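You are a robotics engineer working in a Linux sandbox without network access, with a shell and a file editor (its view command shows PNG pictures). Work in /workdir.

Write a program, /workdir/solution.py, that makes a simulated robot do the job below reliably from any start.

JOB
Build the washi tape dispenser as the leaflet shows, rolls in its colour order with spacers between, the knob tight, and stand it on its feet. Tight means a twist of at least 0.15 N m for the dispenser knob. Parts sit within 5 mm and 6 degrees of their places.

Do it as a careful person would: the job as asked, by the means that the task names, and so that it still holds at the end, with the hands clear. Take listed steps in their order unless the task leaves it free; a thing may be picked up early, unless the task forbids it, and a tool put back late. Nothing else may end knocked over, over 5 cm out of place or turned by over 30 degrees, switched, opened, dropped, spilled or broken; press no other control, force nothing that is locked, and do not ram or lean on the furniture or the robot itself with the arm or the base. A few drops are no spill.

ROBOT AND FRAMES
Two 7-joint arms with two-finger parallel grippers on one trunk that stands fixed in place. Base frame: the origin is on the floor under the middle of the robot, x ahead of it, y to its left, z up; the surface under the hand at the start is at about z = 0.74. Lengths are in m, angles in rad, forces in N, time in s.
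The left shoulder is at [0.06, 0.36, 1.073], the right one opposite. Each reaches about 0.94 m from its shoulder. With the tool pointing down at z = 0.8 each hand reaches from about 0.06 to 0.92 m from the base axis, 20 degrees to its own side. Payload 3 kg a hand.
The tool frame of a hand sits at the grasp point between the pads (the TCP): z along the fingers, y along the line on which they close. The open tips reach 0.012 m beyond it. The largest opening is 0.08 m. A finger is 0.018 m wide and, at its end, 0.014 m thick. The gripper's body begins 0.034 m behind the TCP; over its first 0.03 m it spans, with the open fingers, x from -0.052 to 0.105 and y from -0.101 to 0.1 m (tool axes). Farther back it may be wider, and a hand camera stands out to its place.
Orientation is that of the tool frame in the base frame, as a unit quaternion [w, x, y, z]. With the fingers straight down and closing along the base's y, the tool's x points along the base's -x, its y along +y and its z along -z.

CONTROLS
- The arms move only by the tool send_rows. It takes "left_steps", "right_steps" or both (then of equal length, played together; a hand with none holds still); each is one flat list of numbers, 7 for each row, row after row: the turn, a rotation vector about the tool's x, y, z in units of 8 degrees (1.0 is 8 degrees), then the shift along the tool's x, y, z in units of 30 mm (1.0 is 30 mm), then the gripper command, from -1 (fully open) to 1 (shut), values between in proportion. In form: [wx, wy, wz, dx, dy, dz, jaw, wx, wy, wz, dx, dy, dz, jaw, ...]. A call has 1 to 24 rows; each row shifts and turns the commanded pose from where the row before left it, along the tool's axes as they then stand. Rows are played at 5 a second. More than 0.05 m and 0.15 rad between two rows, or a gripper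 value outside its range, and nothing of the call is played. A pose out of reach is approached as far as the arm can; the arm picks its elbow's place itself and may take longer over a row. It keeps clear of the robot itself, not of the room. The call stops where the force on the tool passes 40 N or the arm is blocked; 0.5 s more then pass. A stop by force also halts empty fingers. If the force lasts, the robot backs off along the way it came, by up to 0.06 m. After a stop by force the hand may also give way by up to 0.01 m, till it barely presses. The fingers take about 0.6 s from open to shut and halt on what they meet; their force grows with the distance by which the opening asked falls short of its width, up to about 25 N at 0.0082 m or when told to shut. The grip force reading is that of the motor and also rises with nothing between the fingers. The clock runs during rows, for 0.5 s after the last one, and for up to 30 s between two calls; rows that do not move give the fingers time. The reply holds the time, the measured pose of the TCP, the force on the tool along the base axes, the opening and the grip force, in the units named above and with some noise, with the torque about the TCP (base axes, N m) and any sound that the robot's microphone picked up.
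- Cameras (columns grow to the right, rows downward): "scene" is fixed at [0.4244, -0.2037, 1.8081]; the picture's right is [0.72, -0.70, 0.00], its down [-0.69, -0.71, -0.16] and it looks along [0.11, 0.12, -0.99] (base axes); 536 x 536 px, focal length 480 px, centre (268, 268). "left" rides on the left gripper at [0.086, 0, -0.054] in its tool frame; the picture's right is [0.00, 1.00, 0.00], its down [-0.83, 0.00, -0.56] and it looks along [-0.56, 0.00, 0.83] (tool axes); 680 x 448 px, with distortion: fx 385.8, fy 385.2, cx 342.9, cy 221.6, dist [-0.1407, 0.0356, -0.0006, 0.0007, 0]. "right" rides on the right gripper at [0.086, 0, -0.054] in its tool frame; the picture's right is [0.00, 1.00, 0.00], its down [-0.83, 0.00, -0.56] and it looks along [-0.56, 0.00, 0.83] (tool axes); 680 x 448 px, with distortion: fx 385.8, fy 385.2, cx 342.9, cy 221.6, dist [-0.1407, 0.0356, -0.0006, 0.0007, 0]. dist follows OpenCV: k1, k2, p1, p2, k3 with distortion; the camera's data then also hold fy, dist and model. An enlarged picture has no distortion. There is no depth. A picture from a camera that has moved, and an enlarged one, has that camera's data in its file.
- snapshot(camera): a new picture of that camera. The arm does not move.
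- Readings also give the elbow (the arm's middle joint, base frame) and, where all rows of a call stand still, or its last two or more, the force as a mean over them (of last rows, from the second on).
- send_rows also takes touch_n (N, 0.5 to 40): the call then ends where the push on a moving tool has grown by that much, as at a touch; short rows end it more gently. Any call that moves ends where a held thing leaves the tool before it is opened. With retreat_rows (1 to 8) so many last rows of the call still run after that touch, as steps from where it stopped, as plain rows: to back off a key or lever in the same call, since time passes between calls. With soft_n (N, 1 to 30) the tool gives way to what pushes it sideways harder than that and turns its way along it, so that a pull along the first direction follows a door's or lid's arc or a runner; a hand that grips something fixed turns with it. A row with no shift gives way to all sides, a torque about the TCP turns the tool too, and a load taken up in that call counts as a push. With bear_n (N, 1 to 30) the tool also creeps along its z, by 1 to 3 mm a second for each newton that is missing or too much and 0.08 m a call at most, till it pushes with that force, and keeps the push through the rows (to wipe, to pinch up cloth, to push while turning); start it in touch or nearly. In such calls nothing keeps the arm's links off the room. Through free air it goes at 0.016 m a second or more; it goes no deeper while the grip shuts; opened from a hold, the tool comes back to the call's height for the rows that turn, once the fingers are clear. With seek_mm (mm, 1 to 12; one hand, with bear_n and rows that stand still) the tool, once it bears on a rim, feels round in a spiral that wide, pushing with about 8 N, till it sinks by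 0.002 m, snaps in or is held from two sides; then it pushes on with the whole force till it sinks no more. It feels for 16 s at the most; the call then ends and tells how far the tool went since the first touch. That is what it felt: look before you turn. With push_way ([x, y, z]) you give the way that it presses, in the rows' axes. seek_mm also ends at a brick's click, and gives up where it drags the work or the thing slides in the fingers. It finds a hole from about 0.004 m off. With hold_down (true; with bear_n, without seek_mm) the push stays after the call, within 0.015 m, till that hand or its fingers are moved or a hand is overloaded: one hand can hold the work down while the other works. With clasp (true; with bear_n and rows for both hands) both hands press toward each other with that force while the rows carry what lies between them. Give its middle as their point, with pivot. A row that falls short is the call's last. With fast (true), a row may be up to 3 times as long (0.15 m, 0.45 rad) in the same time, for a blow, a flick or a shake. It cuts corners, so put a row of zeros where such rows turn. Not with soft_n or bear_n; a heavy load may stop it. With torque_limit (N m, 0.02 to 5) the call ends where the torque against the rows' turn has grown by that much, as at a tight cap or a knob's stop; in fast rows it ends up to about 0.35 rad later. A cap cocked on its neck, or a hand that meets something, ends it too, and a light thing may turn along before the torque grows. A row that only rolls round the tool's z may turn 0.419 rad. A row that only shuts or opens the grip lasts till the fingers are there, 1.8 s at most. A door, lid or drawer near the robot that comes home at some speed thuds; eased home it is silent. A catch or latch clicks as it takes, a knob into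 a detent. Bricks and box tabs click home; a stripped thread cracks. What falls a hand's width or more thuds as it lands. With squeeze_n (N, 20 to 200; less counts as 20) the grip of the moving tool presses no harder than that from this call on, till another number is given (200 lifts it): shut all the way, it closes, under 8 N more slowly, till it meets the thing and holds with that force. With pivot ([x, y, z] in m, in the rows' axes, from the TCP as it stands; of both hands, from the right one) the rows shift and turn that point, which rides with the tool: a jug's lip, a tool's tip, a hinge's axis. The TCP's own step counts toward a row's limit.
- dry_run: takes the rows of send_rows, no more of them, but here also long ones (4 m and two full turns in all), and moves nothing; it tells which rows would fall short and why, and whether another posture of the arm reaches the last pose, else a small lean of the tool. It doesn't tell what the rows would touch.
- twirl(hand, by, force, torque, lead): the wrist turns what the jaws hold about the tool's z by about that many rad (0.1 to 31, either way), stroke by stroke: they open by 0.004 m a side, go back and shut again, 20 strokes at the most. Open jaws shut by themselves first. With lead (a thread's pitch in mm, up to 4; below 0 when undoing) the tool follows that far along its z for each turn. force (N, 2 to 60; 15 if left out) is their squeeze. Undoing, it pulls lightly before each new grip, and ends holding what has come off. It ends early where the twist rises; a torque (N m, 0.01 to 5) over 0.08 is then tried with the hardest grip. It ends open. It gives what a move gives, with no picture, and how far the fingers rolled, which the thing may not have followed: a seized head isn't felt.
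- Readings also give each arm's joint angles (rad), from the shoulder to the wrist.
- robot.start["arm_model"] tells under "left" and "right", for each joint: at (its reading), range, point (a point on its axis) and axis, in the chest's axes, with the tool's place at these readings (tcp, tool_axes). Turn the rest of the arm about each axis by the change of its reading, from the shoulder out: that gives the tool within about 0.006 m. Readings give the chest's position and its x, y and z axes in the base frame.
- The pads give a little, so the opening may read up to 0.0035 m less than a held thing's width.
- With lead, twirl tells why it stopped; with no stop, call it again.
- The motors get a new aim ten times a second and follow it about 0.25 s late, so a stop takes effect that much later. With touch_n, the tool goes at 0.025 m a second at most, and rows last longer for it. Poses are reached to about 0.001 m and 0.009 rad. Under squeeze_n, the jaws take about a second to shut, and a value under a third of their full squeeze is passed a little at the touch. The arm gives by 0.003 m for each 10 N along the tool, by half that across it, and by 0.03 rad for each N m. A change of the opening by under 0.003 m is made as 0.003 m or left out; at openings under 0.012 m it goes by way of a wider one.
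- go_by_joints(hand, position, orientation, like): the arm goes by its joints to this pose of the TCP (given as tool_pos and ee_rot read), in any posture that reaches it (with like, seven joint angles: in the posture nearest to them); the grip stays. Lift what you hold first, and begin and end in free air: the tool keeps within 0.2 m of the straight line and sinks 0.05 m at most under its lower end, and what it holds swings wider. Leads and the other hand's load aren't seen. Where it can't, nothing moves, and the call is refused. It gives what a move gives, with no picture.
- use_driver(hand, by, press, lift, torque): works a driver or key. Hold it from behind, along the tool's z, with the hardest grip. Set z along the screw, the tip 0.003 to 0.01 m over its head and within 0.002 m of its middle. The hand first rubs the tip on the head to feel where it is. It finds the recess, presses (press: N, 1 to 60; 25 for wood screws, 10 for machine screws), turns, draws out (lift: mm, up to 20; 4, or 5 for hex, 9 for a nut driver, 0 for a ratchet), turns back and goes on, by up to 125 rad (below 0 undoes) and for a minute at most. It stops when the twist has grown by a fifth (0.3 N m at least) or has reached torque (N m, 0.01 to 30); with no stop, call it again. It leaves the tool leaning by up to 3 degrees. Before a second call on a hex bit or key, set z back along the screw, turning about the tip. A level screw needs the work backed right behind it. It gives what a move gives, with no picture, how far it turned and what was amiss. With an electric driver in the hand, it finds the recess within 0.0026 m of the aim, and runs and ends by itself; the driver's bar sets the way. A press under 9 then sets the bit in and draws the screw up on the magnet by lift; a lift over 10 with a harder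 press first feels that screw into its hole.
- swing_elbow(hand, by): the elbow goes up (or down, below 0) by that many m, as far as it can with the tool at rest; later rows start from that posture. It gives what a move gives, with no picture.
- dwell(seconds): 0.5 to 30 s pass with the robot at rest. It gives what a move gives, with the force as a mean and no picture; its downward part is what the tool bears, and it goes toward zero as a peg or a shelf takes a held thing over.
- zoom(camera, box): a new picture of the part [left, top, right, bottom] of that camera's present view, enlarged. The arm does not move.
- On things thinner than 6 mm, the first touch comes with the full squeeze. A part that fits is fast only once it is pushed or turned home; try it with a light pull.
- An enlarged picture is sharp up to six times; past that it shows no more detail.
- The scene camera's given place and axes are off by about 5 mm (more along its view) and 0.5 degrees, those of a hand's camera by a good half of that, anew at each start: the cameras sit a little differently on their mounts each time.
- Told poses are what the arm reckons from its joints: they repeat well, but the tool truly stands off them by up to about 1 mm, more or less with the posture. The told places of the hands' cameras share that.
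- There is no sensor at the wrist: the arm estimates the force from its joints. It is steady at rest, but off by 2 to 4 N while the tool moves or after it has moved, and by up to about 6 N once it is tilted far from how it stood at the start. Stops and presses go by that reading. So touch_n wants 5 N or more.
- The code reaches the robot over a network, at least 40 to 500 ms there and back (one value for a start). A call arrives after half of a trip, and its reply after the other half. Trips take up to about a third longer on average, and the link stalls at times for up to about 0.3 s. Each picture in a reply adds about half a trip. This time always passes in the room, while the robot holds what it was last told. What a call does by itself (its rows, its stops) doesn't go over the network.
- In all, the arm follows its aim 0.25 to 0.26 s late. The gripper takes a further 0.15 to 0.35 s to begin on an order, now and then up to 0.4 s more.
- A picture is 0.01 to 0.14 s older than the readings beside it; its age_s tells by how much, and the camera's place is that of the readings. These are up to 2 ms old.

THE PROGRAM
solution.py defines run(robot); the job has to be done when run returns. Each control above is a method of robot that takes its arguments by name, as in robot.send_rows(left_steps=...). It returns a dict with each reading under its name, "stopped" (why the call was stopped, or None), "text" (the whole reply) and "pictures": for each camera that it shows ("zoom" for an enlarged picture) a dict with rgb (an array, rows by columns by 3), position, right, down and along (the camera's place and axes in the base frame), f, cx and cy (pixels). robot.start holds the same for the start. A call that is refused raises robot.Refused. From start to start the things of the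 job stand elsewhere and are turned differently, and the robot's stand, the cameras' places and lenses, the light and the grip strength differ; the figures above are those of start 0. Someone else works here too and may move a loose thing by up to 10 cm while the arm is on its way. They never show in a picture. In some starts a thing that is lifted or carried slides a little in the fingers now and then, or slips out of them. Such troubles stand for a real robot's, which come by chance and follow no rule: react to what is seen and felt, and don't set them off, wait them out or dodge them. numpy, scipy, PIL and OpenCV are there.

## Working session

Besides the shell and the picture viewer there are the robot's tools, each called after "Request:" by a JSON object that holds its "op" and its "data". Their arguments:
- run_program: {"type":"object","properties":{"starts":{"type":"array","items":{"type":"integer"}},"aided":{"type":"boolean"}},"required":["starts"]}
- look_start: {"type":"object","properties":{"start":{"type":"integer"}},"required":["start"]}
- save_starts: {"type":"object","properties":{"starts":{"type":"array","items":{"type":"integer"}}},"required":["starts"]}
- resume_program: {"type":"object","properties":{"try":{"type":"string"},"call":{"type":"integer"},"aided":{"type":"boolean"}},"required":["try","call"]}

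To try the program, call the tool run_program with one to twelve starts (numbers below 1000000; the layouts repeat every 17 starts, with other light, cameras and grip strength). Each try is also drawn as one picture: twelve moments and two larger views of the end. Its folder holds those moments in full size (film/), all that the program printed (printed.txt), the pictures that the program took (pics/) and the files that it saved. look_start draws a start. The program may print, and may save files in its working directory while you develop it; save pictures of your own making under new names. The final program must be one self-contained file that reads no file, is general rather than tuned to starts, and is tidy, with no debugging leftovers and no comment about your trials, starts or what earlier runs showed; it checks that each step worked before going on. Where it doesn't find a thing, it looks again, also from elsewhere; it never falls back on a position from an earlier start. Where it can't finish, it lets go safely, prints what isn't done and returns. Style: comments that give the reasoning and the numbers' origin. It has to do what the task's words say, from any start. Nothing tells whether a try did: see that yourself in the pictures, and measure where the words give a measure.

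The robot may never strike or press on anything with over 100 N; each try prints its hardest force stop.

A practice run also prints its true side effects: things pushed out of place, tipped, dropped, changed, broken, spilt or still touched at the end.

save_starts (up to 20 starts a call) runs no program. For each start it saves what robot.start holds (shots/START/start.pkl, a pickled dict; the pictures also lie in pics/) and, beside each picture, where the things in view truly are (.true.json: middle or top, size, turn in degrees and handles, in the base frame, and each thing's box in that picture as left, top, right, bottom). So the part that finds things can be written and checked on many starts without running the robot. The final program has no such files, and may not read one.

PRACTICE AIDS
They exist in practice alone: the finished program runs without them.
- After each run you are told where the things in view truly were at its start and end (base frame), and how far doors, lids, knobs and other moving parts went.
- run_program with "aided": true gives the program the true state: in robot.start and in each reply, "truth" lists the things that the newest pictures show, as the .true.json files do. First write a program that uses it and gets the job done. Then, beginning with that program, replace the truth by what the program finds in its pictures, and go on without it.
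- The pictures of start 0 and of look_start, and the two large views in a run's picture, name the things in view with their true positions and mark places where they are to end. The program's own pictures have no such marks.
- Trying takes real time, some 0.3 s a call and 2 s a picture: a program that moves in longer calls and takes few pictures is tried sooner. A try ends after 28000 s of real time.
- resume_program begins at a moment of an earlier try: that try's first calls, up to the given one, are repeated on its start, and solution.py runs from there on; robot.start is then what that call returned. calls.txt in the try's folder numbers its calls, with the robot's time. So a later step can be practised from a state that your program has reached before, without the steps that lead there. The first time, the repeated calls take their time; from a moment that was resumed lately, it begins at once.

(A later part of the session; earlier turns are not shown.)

```bash
cd /workdir && sed -n 1,470p src/e_job.py
```

```text
# --------------------------------------------------------------------------------------- job

ATTEMPTS = 8  # at each step
KNOB_WIDTH = 30 * MM
SIDE_TOP = 125 * MM  # over the table, where the tightened knob rests


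class Part:
    """A loose part. In mm: its seat in the axle's frame, its width between the pads, and how far
    the grasp point is held above the line on which the pads meet it."""

    def __init__(self, name, shape, seat, width, above, tray, perch):
        self.name, self.shape, self.seat = name, shape, frame(np.array(seat) * MM)
        self.width, self.above = width * MM, above * MM
        self.tray, self.perch = tray, perch  # whose tray it starts on, how high over the table
        self.pose = None  # where it was last seen lying
        self.lost_at = None  # where it was last missed, once it has left its perch
        self.misses = []  # tool poses at which the fingers did not get it

    @property
    def is_ring(self):
        return self.shape not in (RAIL, SIDE, KNOB)

    @property
    def resting_shape(self):
        return RAIL_IN_BLOCK if self.shape is RAIL else self.shape

    @property
    def middle(self):
        return apply(self.pose, self.shape.middle)

    @property
    def leans(self):
        return 8 * DEG < tilt_of(self.pose) < 60 * DEG

    @property
    def lies(self):
        return tilt_of(self.pose) >= 60 * DEG

    @property
    def contact(self):
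        """Its own point that comes between the pads. A standing rail is taken near its top."""
        return UP * 108 * MM if self.shape is RAIL and not self.lies else self.shape.middle

    def turn_over(self):
        """The rail's ends are alike, so either may count as its top."""
        self.pose = turned(self.pose, self.middle, self.pose[:3, 0] * np.pi)


def leaflet_steps():
    """The parts in the order in which they go on. The fingertips reach to 1.5 to 3 mm above a
    part's underside, and past that of the thin spacers, which lie on pedestals. The first roll is
    held 3 mm higher up, so that it can be brought farther down the axle."""
    parts = []
    for index, colour in enumerate(COLOUR_ORDER):
        if index:
            parts.append(Part(f"spacer {index}", SPACER, (0, 0, 6 + 18 * index), 49.5, 5,
                              "right", PEDESTAL))
        parts.append(Part(f"{colour} roll", ROLLS[colour], (0, 0, 9 + 18 * index), 43.4,
                          7 if index else 10, "left", TRAY_FLOOR))
    return parts + [Part("rail", RAIL, (*RAIL_HOLE, 1), 13, 0, "left", 8 * MM),
                    Part("side", SIDE, (0, 0, 116), 56, 9, "right", PEDESTAL),
                    Part("knob", KNOB, (0, 0, 131), 30, 6, "left", TRAY_FLOOR)]


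def box_distance(points, low, high):
    return np.linalg.norm(np.maximum(np.maximum(low - points, points - high), 0), axis=1).min()


def clearances(tool, gap, obstacles):
    """Least distances from the obstacle points to the open fingers and to the gripper's body."""
    points = apply(inverse(tool), obstacles) / MM
    points[:, 1] = abs(points[:, 1])
    half = gap / 2 / MM
    fingers = min(box_distance(points, [-11, half, -6], [11, half + 15, 12]),
                  box_distance(points, [-13, half, -34], [13, half + 35, -6]))
    palm = apply(tool, (lattice([78.5, 101, 0], 200) + [26.5, 0, -34]) * MM)
    body = box_distance(points, [-52, 0, -250], [105, 101, -34]) * MM
    return fingers * MM, min(body, palm[:, 2].min() - TABLE - TRAY_FLOOR)


class Job:
    def __init__(self, robot):
        self.left, self.right = Arm(robot, "left"), Arm(robot, "right")
        self.arms = (self.left, self.right)
        self.parts, self.fitted = leaflet_steps(), []
        self.trays = {}  # pose of each arm's tray
        self.stands = []  # pedestals and the rail's block: tray, shape, pose on the tray
        self.site = (self.left.tool[:3, 3] + self.right.tool[:3, 3]) / 2  # where to build
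        self.best_site = None  # the site as long as no part has fallen near it
        self.front = None  # how near to the robot the table surely comes
        self.axle = None  # the axle's pose as last seen
        self.tray_drawn = False
        self.todo = [("find the parts", self.survey),
                     ("set the axle between the trays", self.place_axle),
                     *((f"fit the {p.name}", functools.partial(self.fit, p)) for p in self.parts),
                     ("tighten the knob", self.tighten),
                     ("stand the dispenser on its feet", self.stand)]

    def build(self):
        attempts = 0
        while self.todo:
            name, step = self.todo[0]
            try:
                step()
                self.todo, attempts = self.todo[1:], 0
            except Retry as trouble:
                attempts += 1
                if attempts == ATTEMPTS:
                    raise Failure(str(trouble)) from trouble
                print(f"Trying again to {name}: {trouble}.")
                self.withdraw()

    def withdraw(self):
        """Raises both hands. They keep a loose part, and let go of anything else."""
        for arm in self.arms:
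            if arm.gap == 0 and arm.part is None:
                arm.open(arm.opening + 0.014)
            arm.rise()

    def finish(self):
        """Leaves both hands empty and well away from the work."""
        self.withdraw()
        for arm in self.arms:
            with contextlib.suppress(Retry):
                if arm.part is not None:
                    self.put_back(arm)
                self.park(arm)

    # Sharing the table between the arms

    def park(self, arm):
        """Raises the arm over the outer half of its tray, out of the other one's way."""
        if (arm.tool[1, 3] - self.site[1]) * arm.outward < 0.33 or arm.tool[2, 3] < CLEAR - 0.01:
            place = np.array([self.site[0] - 0.03, self.site[1] + 0.35 * arm.outward, CLEAR + 0.02])
            arm.travel(arm.leaning(place, arm.azimuth(place)))

    def other(self, arm):
        return self.right if arm is self.left else self.left

    def use(self, arm):
        self.park(self.other(arm))
        return arm

    def arm_for(self, point):
        """The arm on whose side of the site a point lies, unless only the other reaches it."""
        return self.use(min(self.arms, key=lambda arm: 0.1 * (self.site - point)[1] * arm.outward
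                            + max(span(point, arm.shoulder), 0.76)))

    # What lies where

    def ground(self, point):
        """Height of the table or the tray's floor under a point."""
        inside = any(abs(apply(inverse(tray), point)[:2]).max() < TRAY_HALF
                     for tray in self.trays.values())
        return TABLE + TRAY_FLOOR * inside

    def pedestals(self):
        return [(self.trays[tray] @ pose)[:3, 3] for tray, shape, pose in self.stands
                if shape is STANDS[SPACER]]

    def loose(self, but=None):
        return [part for part in self.parts
                if part is not but and part not in self.fitted and part.pose is not None]

    def things(self, but):
        """The shapes and poses of what stands on the table and the trays."""
        things = [(part.shape, part.pose) for part in self.loose(but)]
        things += [(shape, self.trays[tray] @ pose) for tray, shape, pose in self.stands]
        if self.axle is not None:
            things += [(AXLE, self.axle)] + [(p.shape, self.axle @ p.seat) for p in self.fitted]
        return things

    def obstacles(self, but):
        things = self.things(but) + [(TRAY_RIM, tray) for tray in self.trays.values()]
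        return np.vstack([apply(pose, shape.cloud) for shape, pose in things])

    def seated(self, but=None):
        """The solids of the fitted parts, in the axle's frame."""
        return [solid for part in self.fitted if part is not but
                for solid in shifted(part.shape.solids, part.seat[:3, 3])]

    def in_place(self, part):
        """The part's shape, as far as it shows among the others on the axle."""
        return part.shape.behind(shifted(AXLE.solids + self.seated(but=part), -part.seat[:3, 3]))

    def dispenser(self):
        """The axle's shape with what is on it. The spacers hardly show against the cloth."""
        if not self.fitted:
            return AXLE
        solids = AXLE.solids + self.seated()
        spacers = [solid for solid in solids if solid.colour == SPACER.colour]
        return Shape([solid for solid in solids if solid not in spacers], spacers)

    def survey(self):
        """Calibrates each camera on the rings of its arm's tray, and notes what lies there."""
        middles = [self.find_rings(arm) for arm in self.arms]
        self.site, self.stands = np.mean(middles, axis=0), []
        for arm, middle in zip(self.arms, middles):
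            self.calibrate(self.use(arm), middle)
            self.survey_tray(arm, middle)
        corners = lattice([TRAY_HALF, TRAY_HALF, 0], TRAY_HALF)
        self.front = np.mean([apply(tray, corners)[:, 0].min() for tray in self.trays.values()])
        self.site = self.best_site = self.choose_site()

    def own_parts(self, arm, rings_only=False):
        return [part for part in self.parts
                if part.tray == arm.side and (part.is_ring or not rings_only)]

    def spot_parts(self, view, parts, centre, radius):
        """Notes the poses of the parts that the view shows on their perches, and returns these."""
        for shape in dict.fromkeys(part.resting_shape for part in parts):
            alike = [part for part in parts if part.resting_shape is shape]
            guess = upright([centre[0], centre[1], TABLE + alike[0].perch])
            poses = [pose for pose, _ in find(view, shape, guess, radius, 3 + len(alike))]
            # Of like parts the one nearest to the site is taken first.
            poses = sorted(poses[:len(alike)], key=lambda pose: span(pose[:3, 3], self.site))
            for part, pose in itertools.zip_longest(alike, poses):
                part.pose = pose
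        return [part for part in parts if part.pose is not None]

    def find_rings(self, arm):
        """The middle of the rings on an arm's tray, from the start picture or from further ones."""
        def views():
            yield arm.first_view
            for x, y in ((0.68, 0.3), (0.55, 0.3), (0.8, 0.3), (0.68, 0.5), (0.68, 0.1)):
                self.use(arm).travel(arm.looking_at(np.array([x, y * arm.outward, TABLE]), 0.45, 0))
                yield arm.look()

        for view in views():
            centre = apply(view.camera, [0, 0, 0.4])
            rings = self.spot_parts(view, self.own_parts(arm, rings_only=True), centre, 0.4)
            if len(rings) >= 2:
                return np.mean([ring.pose[:3, 3] for ring in rings], axis=0)
        raise Failure(f"the {arm.side} tray was not found")

    def overviews(self, arm, middle):
        """Aimed beyond the middle of the rings, these views take in the tray's far row as well."""
        for distance in (0.4, 0.46, 0.34):
            arm.travel(arm.looking_at(middle + [0.05, 0, 0], distance, 0))
            yield arm.look()

    def calibrate(self, arm, middle):
        """Turning the hand shows the camera's offset across the tool, rolling it the offset along
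        the tool, and a near view tells its offset from its angle."""
        for view in self.overviews(arm, middle):
            rings = self.spot_parts(view, self.own_parts(arm, rings_only=True), middle, 0.2)
            if len(rings) >= 4:
                break
        else:
            raise Retry(f"too few rings show on the {arm.side} tray")
        middles = np.array([apply(ring.pose, ring.shape.middle) for ring in rings])
        centre = middles.mean(0)
        poses = [arm.looking_at(centre, 0.3, arm.azimuth(centre) + turn * DEG, roll * DEG)
                 for turn, roll in ((80, 0), (15, 22), (-15, -22), (-80, 0))]
        # The near view is taken over the nearest rings, well away from the upright rail.
        nearest = middles[middles[:, 0] < middles[:, 0].min() + 0.05].mean(0)
        poses.append(arm.looking_at(nearest + [0.025, 0, 0], 0.18, 0))
        views = [view]
        for pose in poses:
            arm.travel(pose)
            views.append(arm.look())
        sightings = []
        for view, (index, ring) in itertools.product(views, enumerate(rings)):
            fit, quality = locate_resting(view, ring.shape, ring.pose, 14 * MM, rise=3 * MM)
            if quality > GOOD_FIT and view.outline(ring.shape, fit)[2] > 0.95:
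                seen = apply(inverse(view.camera) @ fit, ring.shape.middle)
                sightings.append((index, view.tool, seen))
        if len(sightings) < 10 or arm.calibrate(sightings, middles) > 0.6 * MM:
            raise Retry(f"the {arm.side} camera could not be calibrated")

    def survey_tray(self, arm, middle):
        parts, tray = self.own_parts(arm), None
        for view in self.overviews(arm, middle):
            found = self.spot_parts(view, parts, middle, 0.2)
            if len(found) >= 3:
                tray = find_tray(view, np.mean([part.pose[:3, 3] for part in found], axis=0))
            if tray is not None and len(found) == len(parts):
                break
        if tray is None:
            raise Retry(f"the {arm.side} tray's rim does not show")
        self.trays[arm.side] = tray
        for part in found:
            if part.shape in STANDS:
                place = inverse(tray) @ standing(part.pose)
                self.stands.append((arm.side, STANDS[part.shape], place))

    def tray_distance(self, points):
        return np.min([np.linalg.norm(np.maximum(abs(apply(inverse(tray), points)[..., :2])
                                                 - TRAY_HALF, 0), axis=-1)
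                       for tray in self.trays.values()], axis=0)

    def choose_site(self, avoid=None):
        """A place between the trays that both hands reach upright, well back from the edge and,
        if a part is given, far enough from that to let a hand down beside the axle."""
        middle = np.mean([tray[:3, 3] for tray in self.trays.values()], axis=0)
        places = middle + lattice([0.1, 0.06, 0], 5 * MM)
        reach = np.max([np.linalg.norm((places - arm.shoulder)[:, :2], axis=1)
                        for arm in self.arms], axis=0)
        depth = places[:, 0] - self.front
        # The base plate reaches 65 mm from the axle.
        cost = (np.maximum(reach, 0.72) + 0.2 * abs(depth - 0.14)
                + 0.2 * abs(places[:, 1] - middle[1]) + 5 * np.maximum(0.075 - depth, 0)
                + 5 * np.maximum(0.085 - self.tray_distance(places), 0))
        if avoid is not None:
            room = 0.135 if avoid.shape in (RAIL, SIDE) else 0.1  # these leave no choice of heading
            apart, shift = (np.linalg.norm((places - point)[:, :2], axis=1)
                            for point in (avoid.middle, self.axle[:3, 3]))
            cost += 3 * np.maximum(room - apart, 0) + 0.4 * shift + 5 * np.maximum(reach - 0.77, 0)
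        return places[cost.argmin()]

    # Looking again

    def lookouts(self, around):
        """Yields views from above: of a place, of its surroundings, then of the whole table."""
        near = [around + (x, y, 0) for x, y in ((0, 0), (-0.12, 0), (0.12, 0), (0, 0.2), (0, -0.2))]
        wide = self.site + [0.03, 0, 0] + lattice([0.15, 0.5, 0], 0.25)
        for spot in [*near, *sorted(wide, key=lambda spot: span(spot, around))]:
            spot = np.array([spot[0], spot[1], TABLE])
            arm = self.arm_for(spot)
            pose = arm.looking_at(spot, 0.34, arm.azimuth(spot))
            if arm.can_take(pose):
                arm.travel(pose)
                yield arm.look(), spot

    def spot(self, view, part, centre, radius):
        """The pose of a part that has been moved or has fallen, or None. It may lie on the
        ground, lean on something or have caught on top of the axle."""
        shape = part.shape
        top = self.axle[:3, 3] + UP * (SIDE_TOP if shape is KNOB else 0.105)
        # Propped on a 12 mm rim or on another part, a ring leans by up to 30 deg; it hangs on the
        # axle's neck at 40 deg. The rail lies or leans in its block. The fit takes up 15 deg more.
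        tilts = (0, 13, 26) if part.is_ring else (0, 7, 14, 21, 90) if shape is RAIL else (0,)
        guesses = fallen_poses(view, shape, np.r_[centre[:2], TABLE + 2 * MM], radius, tilts)
        if span(top, centre) < radius and shape is not RAIL:
            tilts = (0, 20, 40) if part.is_ring else (0,)
            guesses += fallen_poses(view, shape, top, 0.04, tilts)[:2]
        view.blockers += [(other.solids, pose) for other, pose in self.things(but=part)
                          if other is not STANDS[SPACER]]
        taken = [other.pose[:3, 3] for other in self.loose(but=part) if other.shape is shape]
        best, best_quality = None, GOOD_FIT + 0.1  # with so much freedom, wrong fits do better too
        for guess in guesses:
            near = min(span(guess[:3, 3], arm.shoulder) for arm in self.arms) < 0.88
            if near and best_quality < 0.92 and view.outline(shape, guess)[2] > 0.5:
                pose, quality = self.fit_fallen(view, shape, guess)
                if quality > best_quality and all(span(pose[:3, 3], t) > 12 * MM for t in taken):
                    best, best_quality = pose, quality
        return best

    def fit_fallen(self, view, shape, guess):
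        """Takes the part to lie flat if that fits nearly as well as leaning does."""
        def lowered(pose, height):  # along the line of sight, which keeps its place in the picture
            sight = apply(pose, shape.middle) - view.eye
            return frame(-height * sight / sight[2]) @ pose

        pose, _ = locate_tilted(view, shape, guess)
        middle, axis = apply(pose, shape.middle), pose[:3, 2]
        judge, flat_axis, flat_height = view.quality, UP, shape.middle[2]
        if shape is RAIL:  # its ends are too small for their edges to tell a wrong fit
            judge, flat_axis, flat_height = view.colour_fit, level(bearing(axis)), 6.5 * MM
        gap = min(point[2] - self.ground(point) for point in apply(pose, shape.cloud))
        if gap < 0.03 and axis @ flat_axis > 0.7:
            flat = turned(pose, middle, turn_onto(axis, flat_axis))
            ground = self.ground(middle)
            if any(span(middle, pedestal) < 0.02 for pedestal in self.pedestals()):
                ground = TABLE + PEDESTAL
            flat = lowered(flat, middle[2] - ground - flat_height)
            flat, _ = locate_resting(view, shape, flat, 3 * MM, rise=0)
            if judge(shape, flat) > judge(shape, pose) - 0.05:
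                return flat, judge(shape, flat)
        return lowered(pose, gap if gap < 4 * MM else 0), judge(shape, pose)

    def hunt(self, part):
        around = self.trays[part.tray][:3, 3] if part.lost_at is None else part.lost_at
        for view, spot in self.lookouts(around):
            part.pose = self.spot(view, part, spot, 0.22)
            if part.pose is not None:  # the cloth's print can pass for a part until it is enlarged
                view = self.arm_for(spot).look(apply(part.pose, part.shape.cloud), 0.04)
                part.pose = self.spot(view, part, part.middle, 0.03)
            if part.pose is not None:
                return
        raise Failure(f"the {part.name} was not found within reach")

    def lose(self, part, place, why):
        part.pose, part.lost_at = None, place.copy()
        raise Retry(why)

    def see_axle(self, view, reach=8 * MM):
        """Measures the axle in a view, also if it has been moved. Returns whether it was seen."""
        shape = self.dispenser()
        pose, quality = locate_resting(view, shape, self.axle, reach, 25 * DEG)
        if quality < GOOD_FIT:
            return False
        self.axle = standing(pose)
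        return True

    def hunt_axle(self):
        shape = self.dispenser()
        for view, spot in self.lookouts(self.site if self.axle is None else self.axle[:3, 3]):
            fits = find(view, shape, upright(spot), 0.2)
            if fits:
                self.axle = standing(fits[0][0])
                return
        raise Failure("the axle was not found standing")

    def inspect_axle(self, arm, heading):
        """Measures the axle from close above; if it is not there, finds it and starts over."""
        over = self.axle[:3, 3] + UP * 0.2 + 0.01 * level(heading)
        arm.travel(arm.leaning(over, heading))
        if not self.see_axle(arm.look(), 14 * MM):
            self.hunt_axle()
            raise Retry("the axle has moved")

    # Picking up and putting down

    def grasp_pose(self, arm, part, turn, lift, back, share):
        """The tool pose for a turn against the part's own direction, an extra height, a shift
        toward the camera, and the share of the part's tilt that the hand follows."""
        contact = apply(part.pose, part.contact)
        way = arm.azimuth(contact)
        if part.shape is SIDE or part.leans or part.lies:
            way = bearing(part.pose[:3, 0 if part.shape is SIDE else 2])
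        contact -= back * part.pose[:3, 2] * np.sign(np.cos(turn))
        tool = arm.leaning(contact + UP * (part.above + lift), way + turn)
        tool = turned(tool, contact, share * turn_onto(UP, part.pose[:3, 2]))
        # The fingertips stay 1 mm clear of the ground, but need all there is of a thin spacer.
        floor = self.ground(tool[:3, 3]) + MM * (part.shape is not SPACER)
        corners = apply(tool, lattice([9 * MM, part.width / 2 + 0.02, 0], 1) + UP * FINGERTIP)
        return raised(tool, max(0, floor - corners[:, 2].min()))

    def plan_grasp(self, arm, part):
        """The opening and the choices for grasp_pose that leave the hand most room.
        Costs are lengths (m) of room that they are worth."""
        turns = [(turn, abs(turn) * MM) for turn in np.arange(-110, 111, 10) * DEG]
        if part.shape is SIDE:  # only its foot and the edge opposite are parallel
            turns = [(0, 0), (np.pi, 4 * MM)]
        elif part.leans or part.lies:  # the pads close along the line about which it has tipped
            turns = [(turn * DEG, 0) for turn in (-20, 0, 20, 160, 180, 200)]
        lifts = (0, 4 * MM) if part.leans or part.shape not in (SPACER, SIDE) else (0,)
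        backs = (0, 0.02, 0.04) if part.lies else (0,)
        shares = (1, 0.5, 0) if part.leans else (0,)
        obstacles, options = self.obstacles(but=part), []
        for (turn, cost), lift, back, share in itertools.product(turns, lifts, backs, shares):
            tool = self.grasp_pose(arm, part, turn, lift, back, share)
            swing, sideways, _ = part.pose[:3, 2] @ tool[:3, :3]
            cost += 0.5 * lift + 0.03 * back + 0.05 * abs(sideways)
            cost += 8 * MM * sum(discrepancy(tool, other) < 0.03 for other in part.misses)
            if part.leans:
                # What is left of the tilt, the hand has to make up for at the axle. It is worse
                # where it turns a ring's face from the camera, or the palm onto the axle's stud.
                cost += 0.04 * abs(swing) + 0.02 * swing * (1 if part.shape is RAIL else -1)
            for gap in part.width + np.array([16, 8]) * MM if arm.can_take(tool) else ():
                fingers, body = clearances(tool, gap, obstacles)
                room = 2 * min(fingers, 3 * MM) + 0.7 * min(body, 15 * MM) + 0.2 * gap
                room -= 0.03 * (fingers == 0) + 0.06 * (body < 2 * MM)
                options.append((room - cost, gap, turn, lift, back, share))
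        if not options:
            raise Failure(f"the {part.name} is out of reach")
        return max(options)[1:]

    def fetch(self, part):
        """Picks the part up and returns the arm that holds it."""
        for _ in range(6):
            if part.pose is None:
                self.hunt(part)
            self.make_room(part)
            arm = self.arm_for(part.middle)
            if part.shape is SIDE:
                self.draw_tray(arm, part)
            arm.gap, *plan = self.plan_grasp(arm, part)
```

```bash
cd /workdir && sed -n 470,935p src/e_job.py
```

```text
            arm.gap, *plan = self.plan_grasp(arm, part)
            expected = self.grasp_pose(arm, part, *plan)
            arm.travel(raised(expected, 0.06))
            if self.look_again(arm.look(), part):
                grasp = self.grasp_pose(arm, part, *plan)
                shift, turn = np.linalg.norm(offset(expected, grasp).reshape(2, 3), axis=1)
                if shift < 12 * MM and turn < 15 * DEG:
                    self.take(arm, part, grasp)
                    return arm
        raise Retry("the part does not stay where it is seen")

    def make_room(self, part):
        """Has the axle stand ready for a part, and moves it away from one that has fallen."""
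        turn = np.pi if part.shape is KNOB else 25 * DEG
        if part.lost_at is None:
            self.place_axle(turn)
        elif part.middle[2] < TABLE + 0.06:  # a higher one may hang on the axle
            self.place_axle(turn, avoid=part)

    def look_again(self, view, part):
        """Measures a part from close above. Returns whether it is still there or near by."""
        middle, axis = part.middle, part.pose[:3, 2]
        if part.lost_at is None:
            shape = part.resting_shape
            part.pose, quality = locate_resting(view, shape, part.pose, 12 * MM, rise=0)
            if quality > GOOD_FIT:
                return True
        part.pose, part.lost_at = self.spot(view, part, middle, 0.12), middle
        if part.pose is not None and part.lies and part.pose[:3, 2] @ axis < 0:
            part.turn_over()
        return part.pose is not None

    def take(self, arm, part, grasp):
        """Brings the open fingers down over the part and shuts them."""
        top = apply(part.pose, part.shape.cloud)[:, 2].max()
        arm.move(raised(grasp, top + FINGERTIP + 6 * MM - grasp[2, 3]))
        arm.feel(grasp, 5 * MM)
        if arm.tool[2, 3] > grasp[2, 3] + 2 * MM or not arm.close(part.width):
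            part.misses.append(grasp)
            raise Retry("the fingers did not get hold of the part")
        arm.part, arm.held, arm.rest = part, inverse(arm.tool) @ part.pose, part.pose
        arm.held[1, 3] -= apply(arm.held, part.contact)[1]  # the fingers have centred it
        if part.shape is RAIL:
            axis = arm.held[:3, 2]  # they have also turned it parallel to the pads
            arm.held = turned(arm.held, np.zeros(3), turn_onto(axis, axis * [1, 0, 1]))
            if part.leans:  # it has to leave its block lengthwise
                arm.move(frame(0.025 * part.pose[:3, 2]) @ arm.aim, step=0.01)

    def hand_over(self, giver):
        """Turns a rail upright that was picked up lying, and returns the other arm, which takes
        it by the top. The giver's camera hangs 0.11 m under its fingers and has to clear the axle.
        """
        part, taker = giver.part, self.other(self.use(giver))
        place = self.site + UP * (AXLE_HEIGHT + 0.13)
        heading = giver.azimuth(place) - 75 * DEG * giver.outward
        giver.travel(frame(place, pointing_down(heading)))
        giver.move(frame(place, pointing_down(heading, 90 * DEG)))
        self.check_held(giver)
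        part.pose = giver.tool @ giver.held
        if part.pose[2, 2] < 0:
            part.turn_over()
        taker.gap = part.width + 0.02
        taker.travel(taker.leaning(apply(part.pose, part.contact) + UP * 0.06, heading + np.pi))
        part.pose, quality = self.fit_fallen(taker.look(), RAIL, part.pose)
        if quality < GOOD_FIT:
            raise Retry("the rail cannot be made out in the other hand")
        self.take(taker, part, taker.leaning(apply(part.pose, part.contact), heading + np.pi))
        giver.open(part.width + 0.02)
        giver.move(giver.aim @ frame([0, 0, -0.08]))
        taker.rest = frame([0, 0.075 * taker.outward, 0]) @ standing(part.pose)  # beside the axle
        return self.use(taker)

    def draw_tray(self, arm, part):
        """Draws the side's tray nearer by an empty pedestal if the hand could only reach the side
        leaning, with one pad above its edge. By 36 mm at most: the tray may not end 50 mm off."""
        spare = arm.spare_reach(frame(part.middle + UP * part.above, pointing_down(0)))
        tray, azimuth = self.trays[part.tray], arm.azimuth(part.pose[:3, 3])
        if spare > 4 * MM or self.tray_drawn or self.ground(part.pose[:3, 3]) == TABLE:
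            return
        pedestal = min(self.pedestals(), key=lambda place: span(place, arm.shoulder))
        # Closing along the tray's diagonal, the fingers pass between the neighbouring pedestals.
        heading = bearing(tray[:3, 0]) + 45 * DEG
        grasp = frame(pedestal + UP * (TRAY_FLOOR + 2 * MM + FINGERTIP), pointing_down(heading))
        arm.gap = 0.056
        arm.travel(raised(grasp, 0.025))
        if not arm.feel(grasp, 5 * MM) or not arm.close(0.04):
            raise Retry("the fingers missed the tray's pedestal")
        shift = frame(-level(azimuth) * min(14 * MM - spare, 36 * MM))
        self.tray_drawn = True
        arm.feel(shift @ grasp)
        arm.open(0.056)
        shift = frame((arm.tool - grasp)[:3, 3] * [1, 1, 0])
        self.trays[part.tray], part.pose = shift @ tray, shift @ part.pose

    def put_back(self, arm):
        """Returns the held part to where it was taken from."""
        arm.part.pose, back = arm.rest, arm.rest @ inverse(arm.held)
        arm.travel(raised(back, 0.035))
        arm.correct(raised(back, 0.035), back[:3, 3], 0.5 * MM)
        arm.feel(back)
        arm.open(arm.opening + 0.012)
        arm.rise()

    def check_held(self, arm):
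        if not arm.grips(arm.part.width):
            part, arm.part = arm.part, None
            self.lose(part, arm.tool[:3, 3], "the part has slipped out of the fingers")

    def measure_held(self, arm, view=None):
        """Finds the part in the fingers. It can slide along the pads and swing between them."""
        self.check_held(arm)
        part = arm.part
        view = view or arm.look(apply(arm.tool @ arm.held, part.shape.cloud))
        spin = 0 if part.shape.round else 1.5 * DEG
        spread = [2 * MM, 0.5 * MM, 1.5 * MM, 1.5 * DEG, 4 * DEG, spin]
        reaches = [[4 * MM, 0, 4 * MM, 0, 5 * DEG, 0], [15 * MM, 0, 15 * MM, 0, 35 * DEG, 0]]
        pose, quality = locate(view, part.shape, view.tool @ arm.held, reaches, spread, view.tool)
        if quality < GOOD_FIT:
            self.put_back(arm)
            raise Retry("the part cannot be made out in the fingers")
        arm.held = inverse(view.tool) @ pose
        return view

    # Setting the axle between the trays

    def site_yaw(self):
        """Rail toward the robot: both hands can then look along the plate, and the left one can
        tip the dispenser sideways, where its wrist has most room."""
        return self.left.azimuth(self.site) + 25 * DEG

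    def well_placed(self, turn=25 * DEG):
        return (span(self.axle[:3, 3], self.site) < 0.02
                and abs(wrap(bearing(self.axle[:3, 0]) - self.site_yaw())) < turn)

    def place_axle(self, tolerance=25 * DEG, avoid=None):
        if self.axle is None:
            self.hunt_axle()
        self.site = self.best_site if avoid is None else self.choose_site(avoid)
        if self.well_placed(tolerance):
            return
        place = self.axle[:3, 3]
        arm = min(self.arms, key=lambda arm: span(place, arm.shoulder))
        arm = self.use(self.left if self.fitted and span(place, self.left.shoulder) < 0.78 else arm)
        turn = wrap(self.site_yaw() - bearing(self.axle[:3, 0]))
        # A leaning hand keeps its camera behind it; an upright one shares the turn out evenly.
        heading = arm.azimuth(place) - 0.5 * turn
        self.inspect_axle(arm, heading)
        place, turn = self.axle[:3, 3], wrap(self.site_yaw() - bearing(self.axle[:3, 0]))
        height, width = self.axle_grip()
        grasp = arm.leaning(place + UP * height, heading)
        arm.gap = width + 0.02
        arm.move(raised(grasp, AXLE_HEIGHT + 0.03 - height))
        if not arm.feel(grasp, 5 * MM) or not arm.close(width):
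            raise Retry("the fingers missed the axle")
        # Carried just clear of the cloth and the trays' rims, it stays upright should it slip.
        way = np.linspace(place, self.site, 8)
        lift = 16 * MM if self.tray_distance(way).min() < 0.068 else 3 * MM
        poses = [frame((self.site - place) * share) @ turned(grasp, place, UP * turn * share)
                 for share in np.linspace(0, 1, 2 + int(abs(turn) / (100 * DEG)))]
        carried = arm.move(*(raised(pose, lift) for pose in poses), step=0.015)
        if carried:
            arm.feel(poses[-1])
        self.axle = standing(arm.tool @ inverse(grasp) @ self.axle)
        arm.open(width + 0.02)
        self.inspect_axle(arm, arm.azimuth(self.axle[:3, 3]))
        if not self.well_placed(tolerance):
            raise Retry("the axle is not yet in its place")

    def axle_grip(self):
        """Height and width of the best hold on the axle as far as it is built."""
        shapes = [part.shape for part in self.fitted]
        if KNOB in shapes:
            return 142.5 * MM, KNOB_WIDTH
        if SIDE in shapes:
            return 139 * MM, 6 * MM  # the stud
        if len(shapes) > 8:
            return 129.5 * MM, 12 * MM  # the neck
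        return 109 * MM, 28.6 * MM  # the column, with the stud 7 mm short of the palm

    # Fitting a part

    def fit(self, part):
        arm = next((arm for arm in self.arms if arm.part is part), None)
        if arm is None:
            # A part lost over the axle may have fallen into place.
            if part.pose is None and part.lost_at is not None:
                over_axle = span(part.lost_at, self.axle[:3, 3]) < 0.08
                if over_axle and self.is_seated(self.arm_for(self.axle[:3, 3]), part):
                    return
            arm = self.fetch(part)
        self.check_held(arm)
        if abs(arm.held[2, 2]) < 0.5:
            arm = self.hand_over(arm)
        if part.is_ring:
            self.thread(arm)
        else:
            {RAIL: self.insert_rail, SIDE: self.lay_side, KNOB: self.start_knob}[part.shape](arm)
        arm.open(part.width + 0.014)
        if not self.is_seated(arm, part):
            self.lose(part, self.axle[:3, 3], "the part is not in its seat")

    def is_seated(self, arm, part):
        """Looks whether the part sits in its place, and if so counts it as fitted."""
        shape = self.in_place(part)
        tilt, turn = 2 * DEG * (part.shape is RAIL), 2 * DEG * (part.shape is SIDE)
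        facing = arm.azimuth(self.axle[:3, 3]) if part.is_ring else bearing(self.axle[:3, 0])
        self.fitted.append(part)
        for heading in (facing, facing - 50 * DEG, facing + 50 * DEG):
            arm.travel(arm.leaning(self.axle[:3, 3] + UP * 0.195 - 0.02 * level(heading), heading))
            view = arm.look(apply(self.axle, AXLE.cloud))
            if heading != facing:  # perhaps the part is on, but the axle has been nudged
                self.see_axle(view)
            seat = self.axle @ part.seat
            pose, quality = locate(view, shape, seat, [[2 * MM, 2 * MM, 4 * MM, tilt, tilt, turn]],
                                   [MM, MM, 2 * MM, DEG, DEG, turn / 2])
            error = apply(pose, shape.middle) - apply(seat, shape.middle)
            # Seen from above, a height is much less certain than a place.
            if quality > GOOD_FIT and np.linalg.norm(error / [3, 3, 6]) < MM:
                return True
        self.fitted.pop()
        return False

    def tool_for(self, arm, seat, heading):
        """The tool pose that holds the part at this pose; round parts may be turned any way."""
        if arm.part.shape.round:
            axes = pointing_down(heading)
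            axis = axes @ arm.held[:3, 2]
            axes = rotation_by(turn_onto(axis * np.sign(axis[2]), UP)) @ axes
            middle = arm.part.shape.middle
            return frame(apply(seat, middle) - axes @ apply(arm.held, middle), axes)
        return seat @ inverse(arm.held)

    def present(self, arm, heading, height, advance=0.0):
        """Carries the part to a height over its seat and a little beyond it, so that the camera
        sees past it, and measures the axle from there. Returns the view."""
        for _ in range(3):
            over = frame(UP * height + advance * level(heading)) @ self.axle @ arm.part.seat
            goal = self.tool_for(arm, over, heading)
            if not arm.can_take(goal):
                break
            arm.travel(goal)
            before = self.axle
            view = self.measure_held(arm, arm.look())
            view.blockers.append((arm.part.shape.solids, view.tool @ arm.held))
            if self.see_axle(view):
                return view
            fits = find(view, self.dispenser(), before, 0.12)
            if not fits:
                break
            self.axle = standing(fits[0][0])
        self.put_back(arm)
        self.hunt_axle()
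        raise Retry("the axle has moved")

    def close_up(self, arm, shape, pose, points=None):
        """A finer measure of a seat, from an enlarged picture of it or of these points of it."""
        view = arm.look(apply(pose, shape.cloud if points is None else points), 8 * MM)
        view.blockers.append((arm.part.shape.solids, view.tool @ arm.held))
        turn, tilt = DEG * (not shape.round), 0.3 * DEG * (shape is RAIL)
        pose, quality = locate(view, shape, pose, [[2 * MM, 2 * MM, 0, 0, 0, 2 * turn]],
                               [MM, MM, 0.3 * MM, tilt, tilt, turn])
        if quality < GOOD_FIT:
            raise Retry("the seat cannot be made out")
        return pose

    def line_up(self, arm, seat, heading, height):
        """Holds the part at a height straight over the seat, as measured in the fingers there."""
        over = raised(seat, height)
        for _ in range(3):
            goal = self.tool_for(arm, over, heading)
            arm.move(goal, step=0.02)
            self.measure_held(arm)
            needed = self.tool_for(arm, over, heading)
            if np.linalg.norm(apply(needed @ inverse(goal), over[:3, 3]) - over[:3, 3]) < 3 * MM:
                break
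        arm.move(needed)
        arm.correct(needed, over[:3, 3], 0.35 * MM)

    def lower(self, arm, depth, step=2 * MM):
        """Lowers the part until it touches. Returns how much of the depth is left."""
        bottom = arm.tool[2, 3] - depth
        arm.feel(raised(arm.aim, -depth), step)
        self.check_held(arm)
        return arm.tool[2, 3] - bottom

    def thread(self, arm):
        """Passes a ring over the axle as far as the palm allows; it slides the rest of the way."""
        part, heading = arm.part, arm.azimuth(self.axle[:3, 3])
        # A spacer, white like the cloth, only shows against a tray. A hand that has to lean with
        # its camera up does not reach as far, unless it faces across the table too.
        if part.shape is SPACER or arm.held[0, 2] > 0.1:
            heading = bearing(self.trays[self.other(arm).side][:3, 3] - self.axle[:3, 3])
        top = AXLE_HEIGHT - part.seat[2, 3]
        self.present(arm, heading, top + 0.035, 0.01)
        seat = self.axle @ part.seat
        # The stud may come within 3 mm of the palm, which begins 34 mm behind the grasp point.
        stud_depth = (arm.held[2, 3] + 31 * MM) / abs(arm.held[2, 2])
        above_shoulder, release = 119 * MM - part.seat[2, 3], max(top - stud_depth, MM)
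        goal = self.tool_for(arm, raised(seat, above_shoulder), heading)
        arm.move(raised(goal, 0.025), goal, step=0.02)
        arm.correct(goal, goal[:3, 3], 0.8 * MM)
        if self.lower(arm, above_shoulder - release, 4 * MM) > 3 * MM:
            raise Retry("the ring caught on the axle's shoulder")

    def insert_rail(self, arm):
        part = arm.part
        heading = bearing(-self.axle[:3, :3] @ part.seat[:3, 3])  # rolls behind, not in the way
        self.present(arm, heading, AXLE_HEIGHT + 0.02)
        if not arm.feel(self.tool_for(arm, raised(self.axle @ part.seat, 0.03), heading), 5 * MM):
            raise Retry("the rail met something on the way down")
        self.measure_held(arm)
        self.axle = self.close_up(arm, Shape([BASE], self.seated() + [COLUMN]), self.axle)
        self.line_up(arm, self.axle @ part.seat, heading, 11 * MM)
        if self.lower(arm, 11 * MM) > 3 * MM:
            raise Retry("the rail missed its hole")

    def lay_side(self, arm):
        part, rail = arm.part, self.fitted[-1]
        heading = heading_of(self.axle @ part.seat @ inverse(arm.held))
        self.present(arm, heading, 0.135, 0.008)  # the plate hides all that is nearer
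        neck = self.close_up(arm, Shape(AXLE_TOP, self.seated()), self.axle)
        pose = self.close_up(arm, self.in_place(rail), self.axle @ rail.seat,
                             RAIL.cloud[RAIL.cloud[:, 2] > 0.07])
        # Both holes share what the rail's top and the neck are off their nominal distance.
        ends = np.array([neck[:3, 3], apply(pose, [0, 0, 0.119])])
        yaw = bearing(ends[1] - ends[0]) - bearing(rail.seat[:3, 3])
        seat = upright([*ends.mean(0)[:2], TABLE], yaw) @ frame(-rail.seat[:3, 3] * [0.5, 0.5, 0])
        self.line_up(arm, seat @ part.seat, heading, 22 * MM)
        if self.lower(arm, 22 * MM) > 3 * MM:
            raise Retry("the side caught on the neck or the rail")

    def start_knob(self, arm):
        """Sets the knob on the stud, where its thread takes hold 4.5 mm down."""
        part, heading = arm.part, arm.azimuth(self.axle[:3, 3])
        self.present(arm, heading, 0.04, 0.03)
        stud = self.close_up(arm, Shape(AXLE_TOP[3:], self.seated()), self.axle)
        self.line_up(arm, stud @ part.seat, heading, 7 * MM)
        if self.lower(arm, 8 * MM, 1.5 * MM) > 4 * MM:
            raise Retry("the knob missed the stud")

    # Tightening

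    def tighten(self):
        """Screws the knob down in strokes, pressing so that the cloth holds the dispenser still.

        The cloth holds about 0.014 N m for each newton, and then lets the dispenser turn along.
        Under a light press that tells that the knob is home. When it happens under 14 to 20 N,
        the knob has taken 0.2 to 0.3 N m, and as it can never take much more, the thread is safe.
        The arm's own torque reading is too noisy for this.
        """
        self.place_axle(np.pi)
        arm = self.use(self.left)
        self.inspect_axle(arm, bearing(self.axle[:3, 0]))
        arm.gap = KNOB_WIDTH + 0.012
        grasp = self.turning_grasp(arm, heading_of(arm.aim))
        arm.move(raised(grasp, 0.025))
        if not arm.feel(grasp, 5 * MM):
            raise Retry("the fingers met something on the way down")
        home = False
        for _ in range(14):  # the thread takes six turns, which are eight strokes
            along, press = self.stroke(arm, *((20, 30 * DEG) if home else (11, 280 * DEG)))
            if home and along > 6 * DEG and press >= 14:
                self.fitted[-1].seat = frame(UP * SIDE_TOP)
                return
            # In a long stroke the dispenser creeps by up to 15 deg while the knob still runs.
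            home = along > (6 if home else 30) * DEG
        raise Retry("the knob does not come tight")

    def turning_grasp(self, arm, heading):
        """The fingertips stay 8 mm over the side, as they may slide down the knob when pressing."""
        return arm.leaning(self.axle[:3, 3] + UP * (SIDE_TOP + 8 * MM + FINGERTIP), heading)

    def stroke(self, arm, press, angle):
        """Grips the knob, presses (N) and turns it. Returns how far the dispenser turned along,
        and how hard the hand still pressed on the knob at the end."""
        def clear_of_side():  # fingertips on the side would drive that instead of the knob
            return arm.tool[2, 3] - FINGERTIP > TABLE + SIDE_TOP + 2 * MM

        # The stroke lies in the middle of the wrist's range.
        grasp = self.turning_grasp(arm, arm.azimuth(self.axle[:3, 3]) + angle / 2 - 40 * DEG)
        arm.play(arm.rows(arm.aim, grasp, 0.02, arm.spin_to(grasp)))
        if not arm.close(KNOB_WIDTH, 200):
            raise Retry("the fingers missed the knob")
        idle = arm.push
        for _ in range(3):
            missing = press - (arm.push - idle)
            if missing > 2 and clear_of_side():  # arm and pads together give by 0.6 mm for 1 N
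                arm.move(raised(arm.aim, -missing * 0.6 * MM), step=3 * MM)
        done = clear_of_side() and arm.play([np.r_[0, 0, 0, 0, 0, angle / 12]] * 12)
        press = arm.push - idle if done and clear_of_side() else 0
        arm.move(raised(arm.aim, grasp[2, 3] - arm.aim[2, 3]))
        arm.open(KNOB_WIDTH + 0.012)
        seat = self.fitted[-2].seat
        knob = shifted(KNOB.solids, self.fitted[-1].seat[:3, 3] - seat[:3, 3])
        side, quality = locate_resting(arm.look(), Shape(SIDE.solids, knob), self.axle @ seat,
                                       8 * MM, np.pi)
        if quality < GOOD_FIT:
            raise Retry("the side cannot be made out")
        before, self.axle = self.axle, standing(side)
        return abs(wrap(bearing(self.axle[:3, 0]) - bearing(before[:3, 0]))), press

    # Standing it up

    def stand(self):
        """Tips the dispenser over its base plate's foot edge, holding it by the knob.

        The hand leans by 52 deg at first and by 38 deg the other way at the end, which keeps
        the palm off the table. Swivelling by 55 deg on the way keeps both ends within reach.
        """
        self.place_axle(12 * DEG)
        arm = self.use(self.left)
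        self.inspect_axle(arm, bearing(self.axle[:3, 0]))
        heading = bearing(-self.axle[:3, 1])
        grasp = frame(self.axle[:3, 3] + UP * 143.5 * MM, pointing_down(heading, 52 * DEG))
        arm.gap = 0.05
        arm.travel(grasp @ frame([0, 0, -0.04]))
        if not arm.feel(grasp, 5 * MM) or not arm.close(KNOB_WIDTH, 200):
            raise Retry("the fingers missed the knob")
        held = inverse(grasp) @ self.axle
        end = np.array([max(self.site[0], self.front + 0.09), self.middle_of_gap(), TABLE])
        swivel = wrap(arm.azimuth(end) - 120 * DEG - heading)
        poses = [self.tipped(share, swivel, end) for share in np.linspace(0, 1, 25)]
        rows = [row for start, goal in zip(poses, poses[1:])
                for row in arm.rows(start @ inverse(held), goal @ inverse(held), 0.02)]
        arm.play(rows)
        arm.open(0.05)
        arm.move(arm.aim @ frame([0, 0, -0.05]))
        arm.rise()
        if not self.is_standing(poses[-1]):
            self.hunt_axle()
            raise Retry("the dispenser has dropped back on its base plate")

    def middle_of_gap(self):
        places = self.site + lattice([0, 0.06, 0], 5 * MM)
        return places[self.tray_distance(places).argmax(), 1]

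    def tipped(self, share, swivel, end):
        """The axle's pose part of the way over. The foot edge stays on the table and glides back
        once the weight has passed over it, so that the dispenser ends centred on the end point."""
        foot = apply(self.axle, [0, -FOOT, 0])
        pose = turned(self.axle, foot, self.axle[:3, 0] * share * np.pi / 2)
        pose = turned(pose, foot, UP * swivel * share)
        last_foot = end - 0.065 * level(bearing(-self.axle[:3, 1]) + swivel)
        return frame((last_foot - foot) * share ** 2) @ pose

    def is_standing(self, pose):
        shape = self.dispenser()
        for view, _ in itertools.islice(self.lookouts(apply(pose, UP * 0.07)), 3):
            _, quality = locate_resting(view, Shape(shape.solids, shape.covers, (0, 0, 70)), pose,
                                        0.03, 20 * DEG)
            if quality > GOOD_FIT:
                return True
        return False


def run(robot):
    job = Job(robot)
    try:
        job.build()
    except (Failure, robot.Refused) as trouble:
        print(f"Stopped: {trouble}. Not done: {'; '.join(name for name, _ in job.todo)}.")
    job.finish()
```

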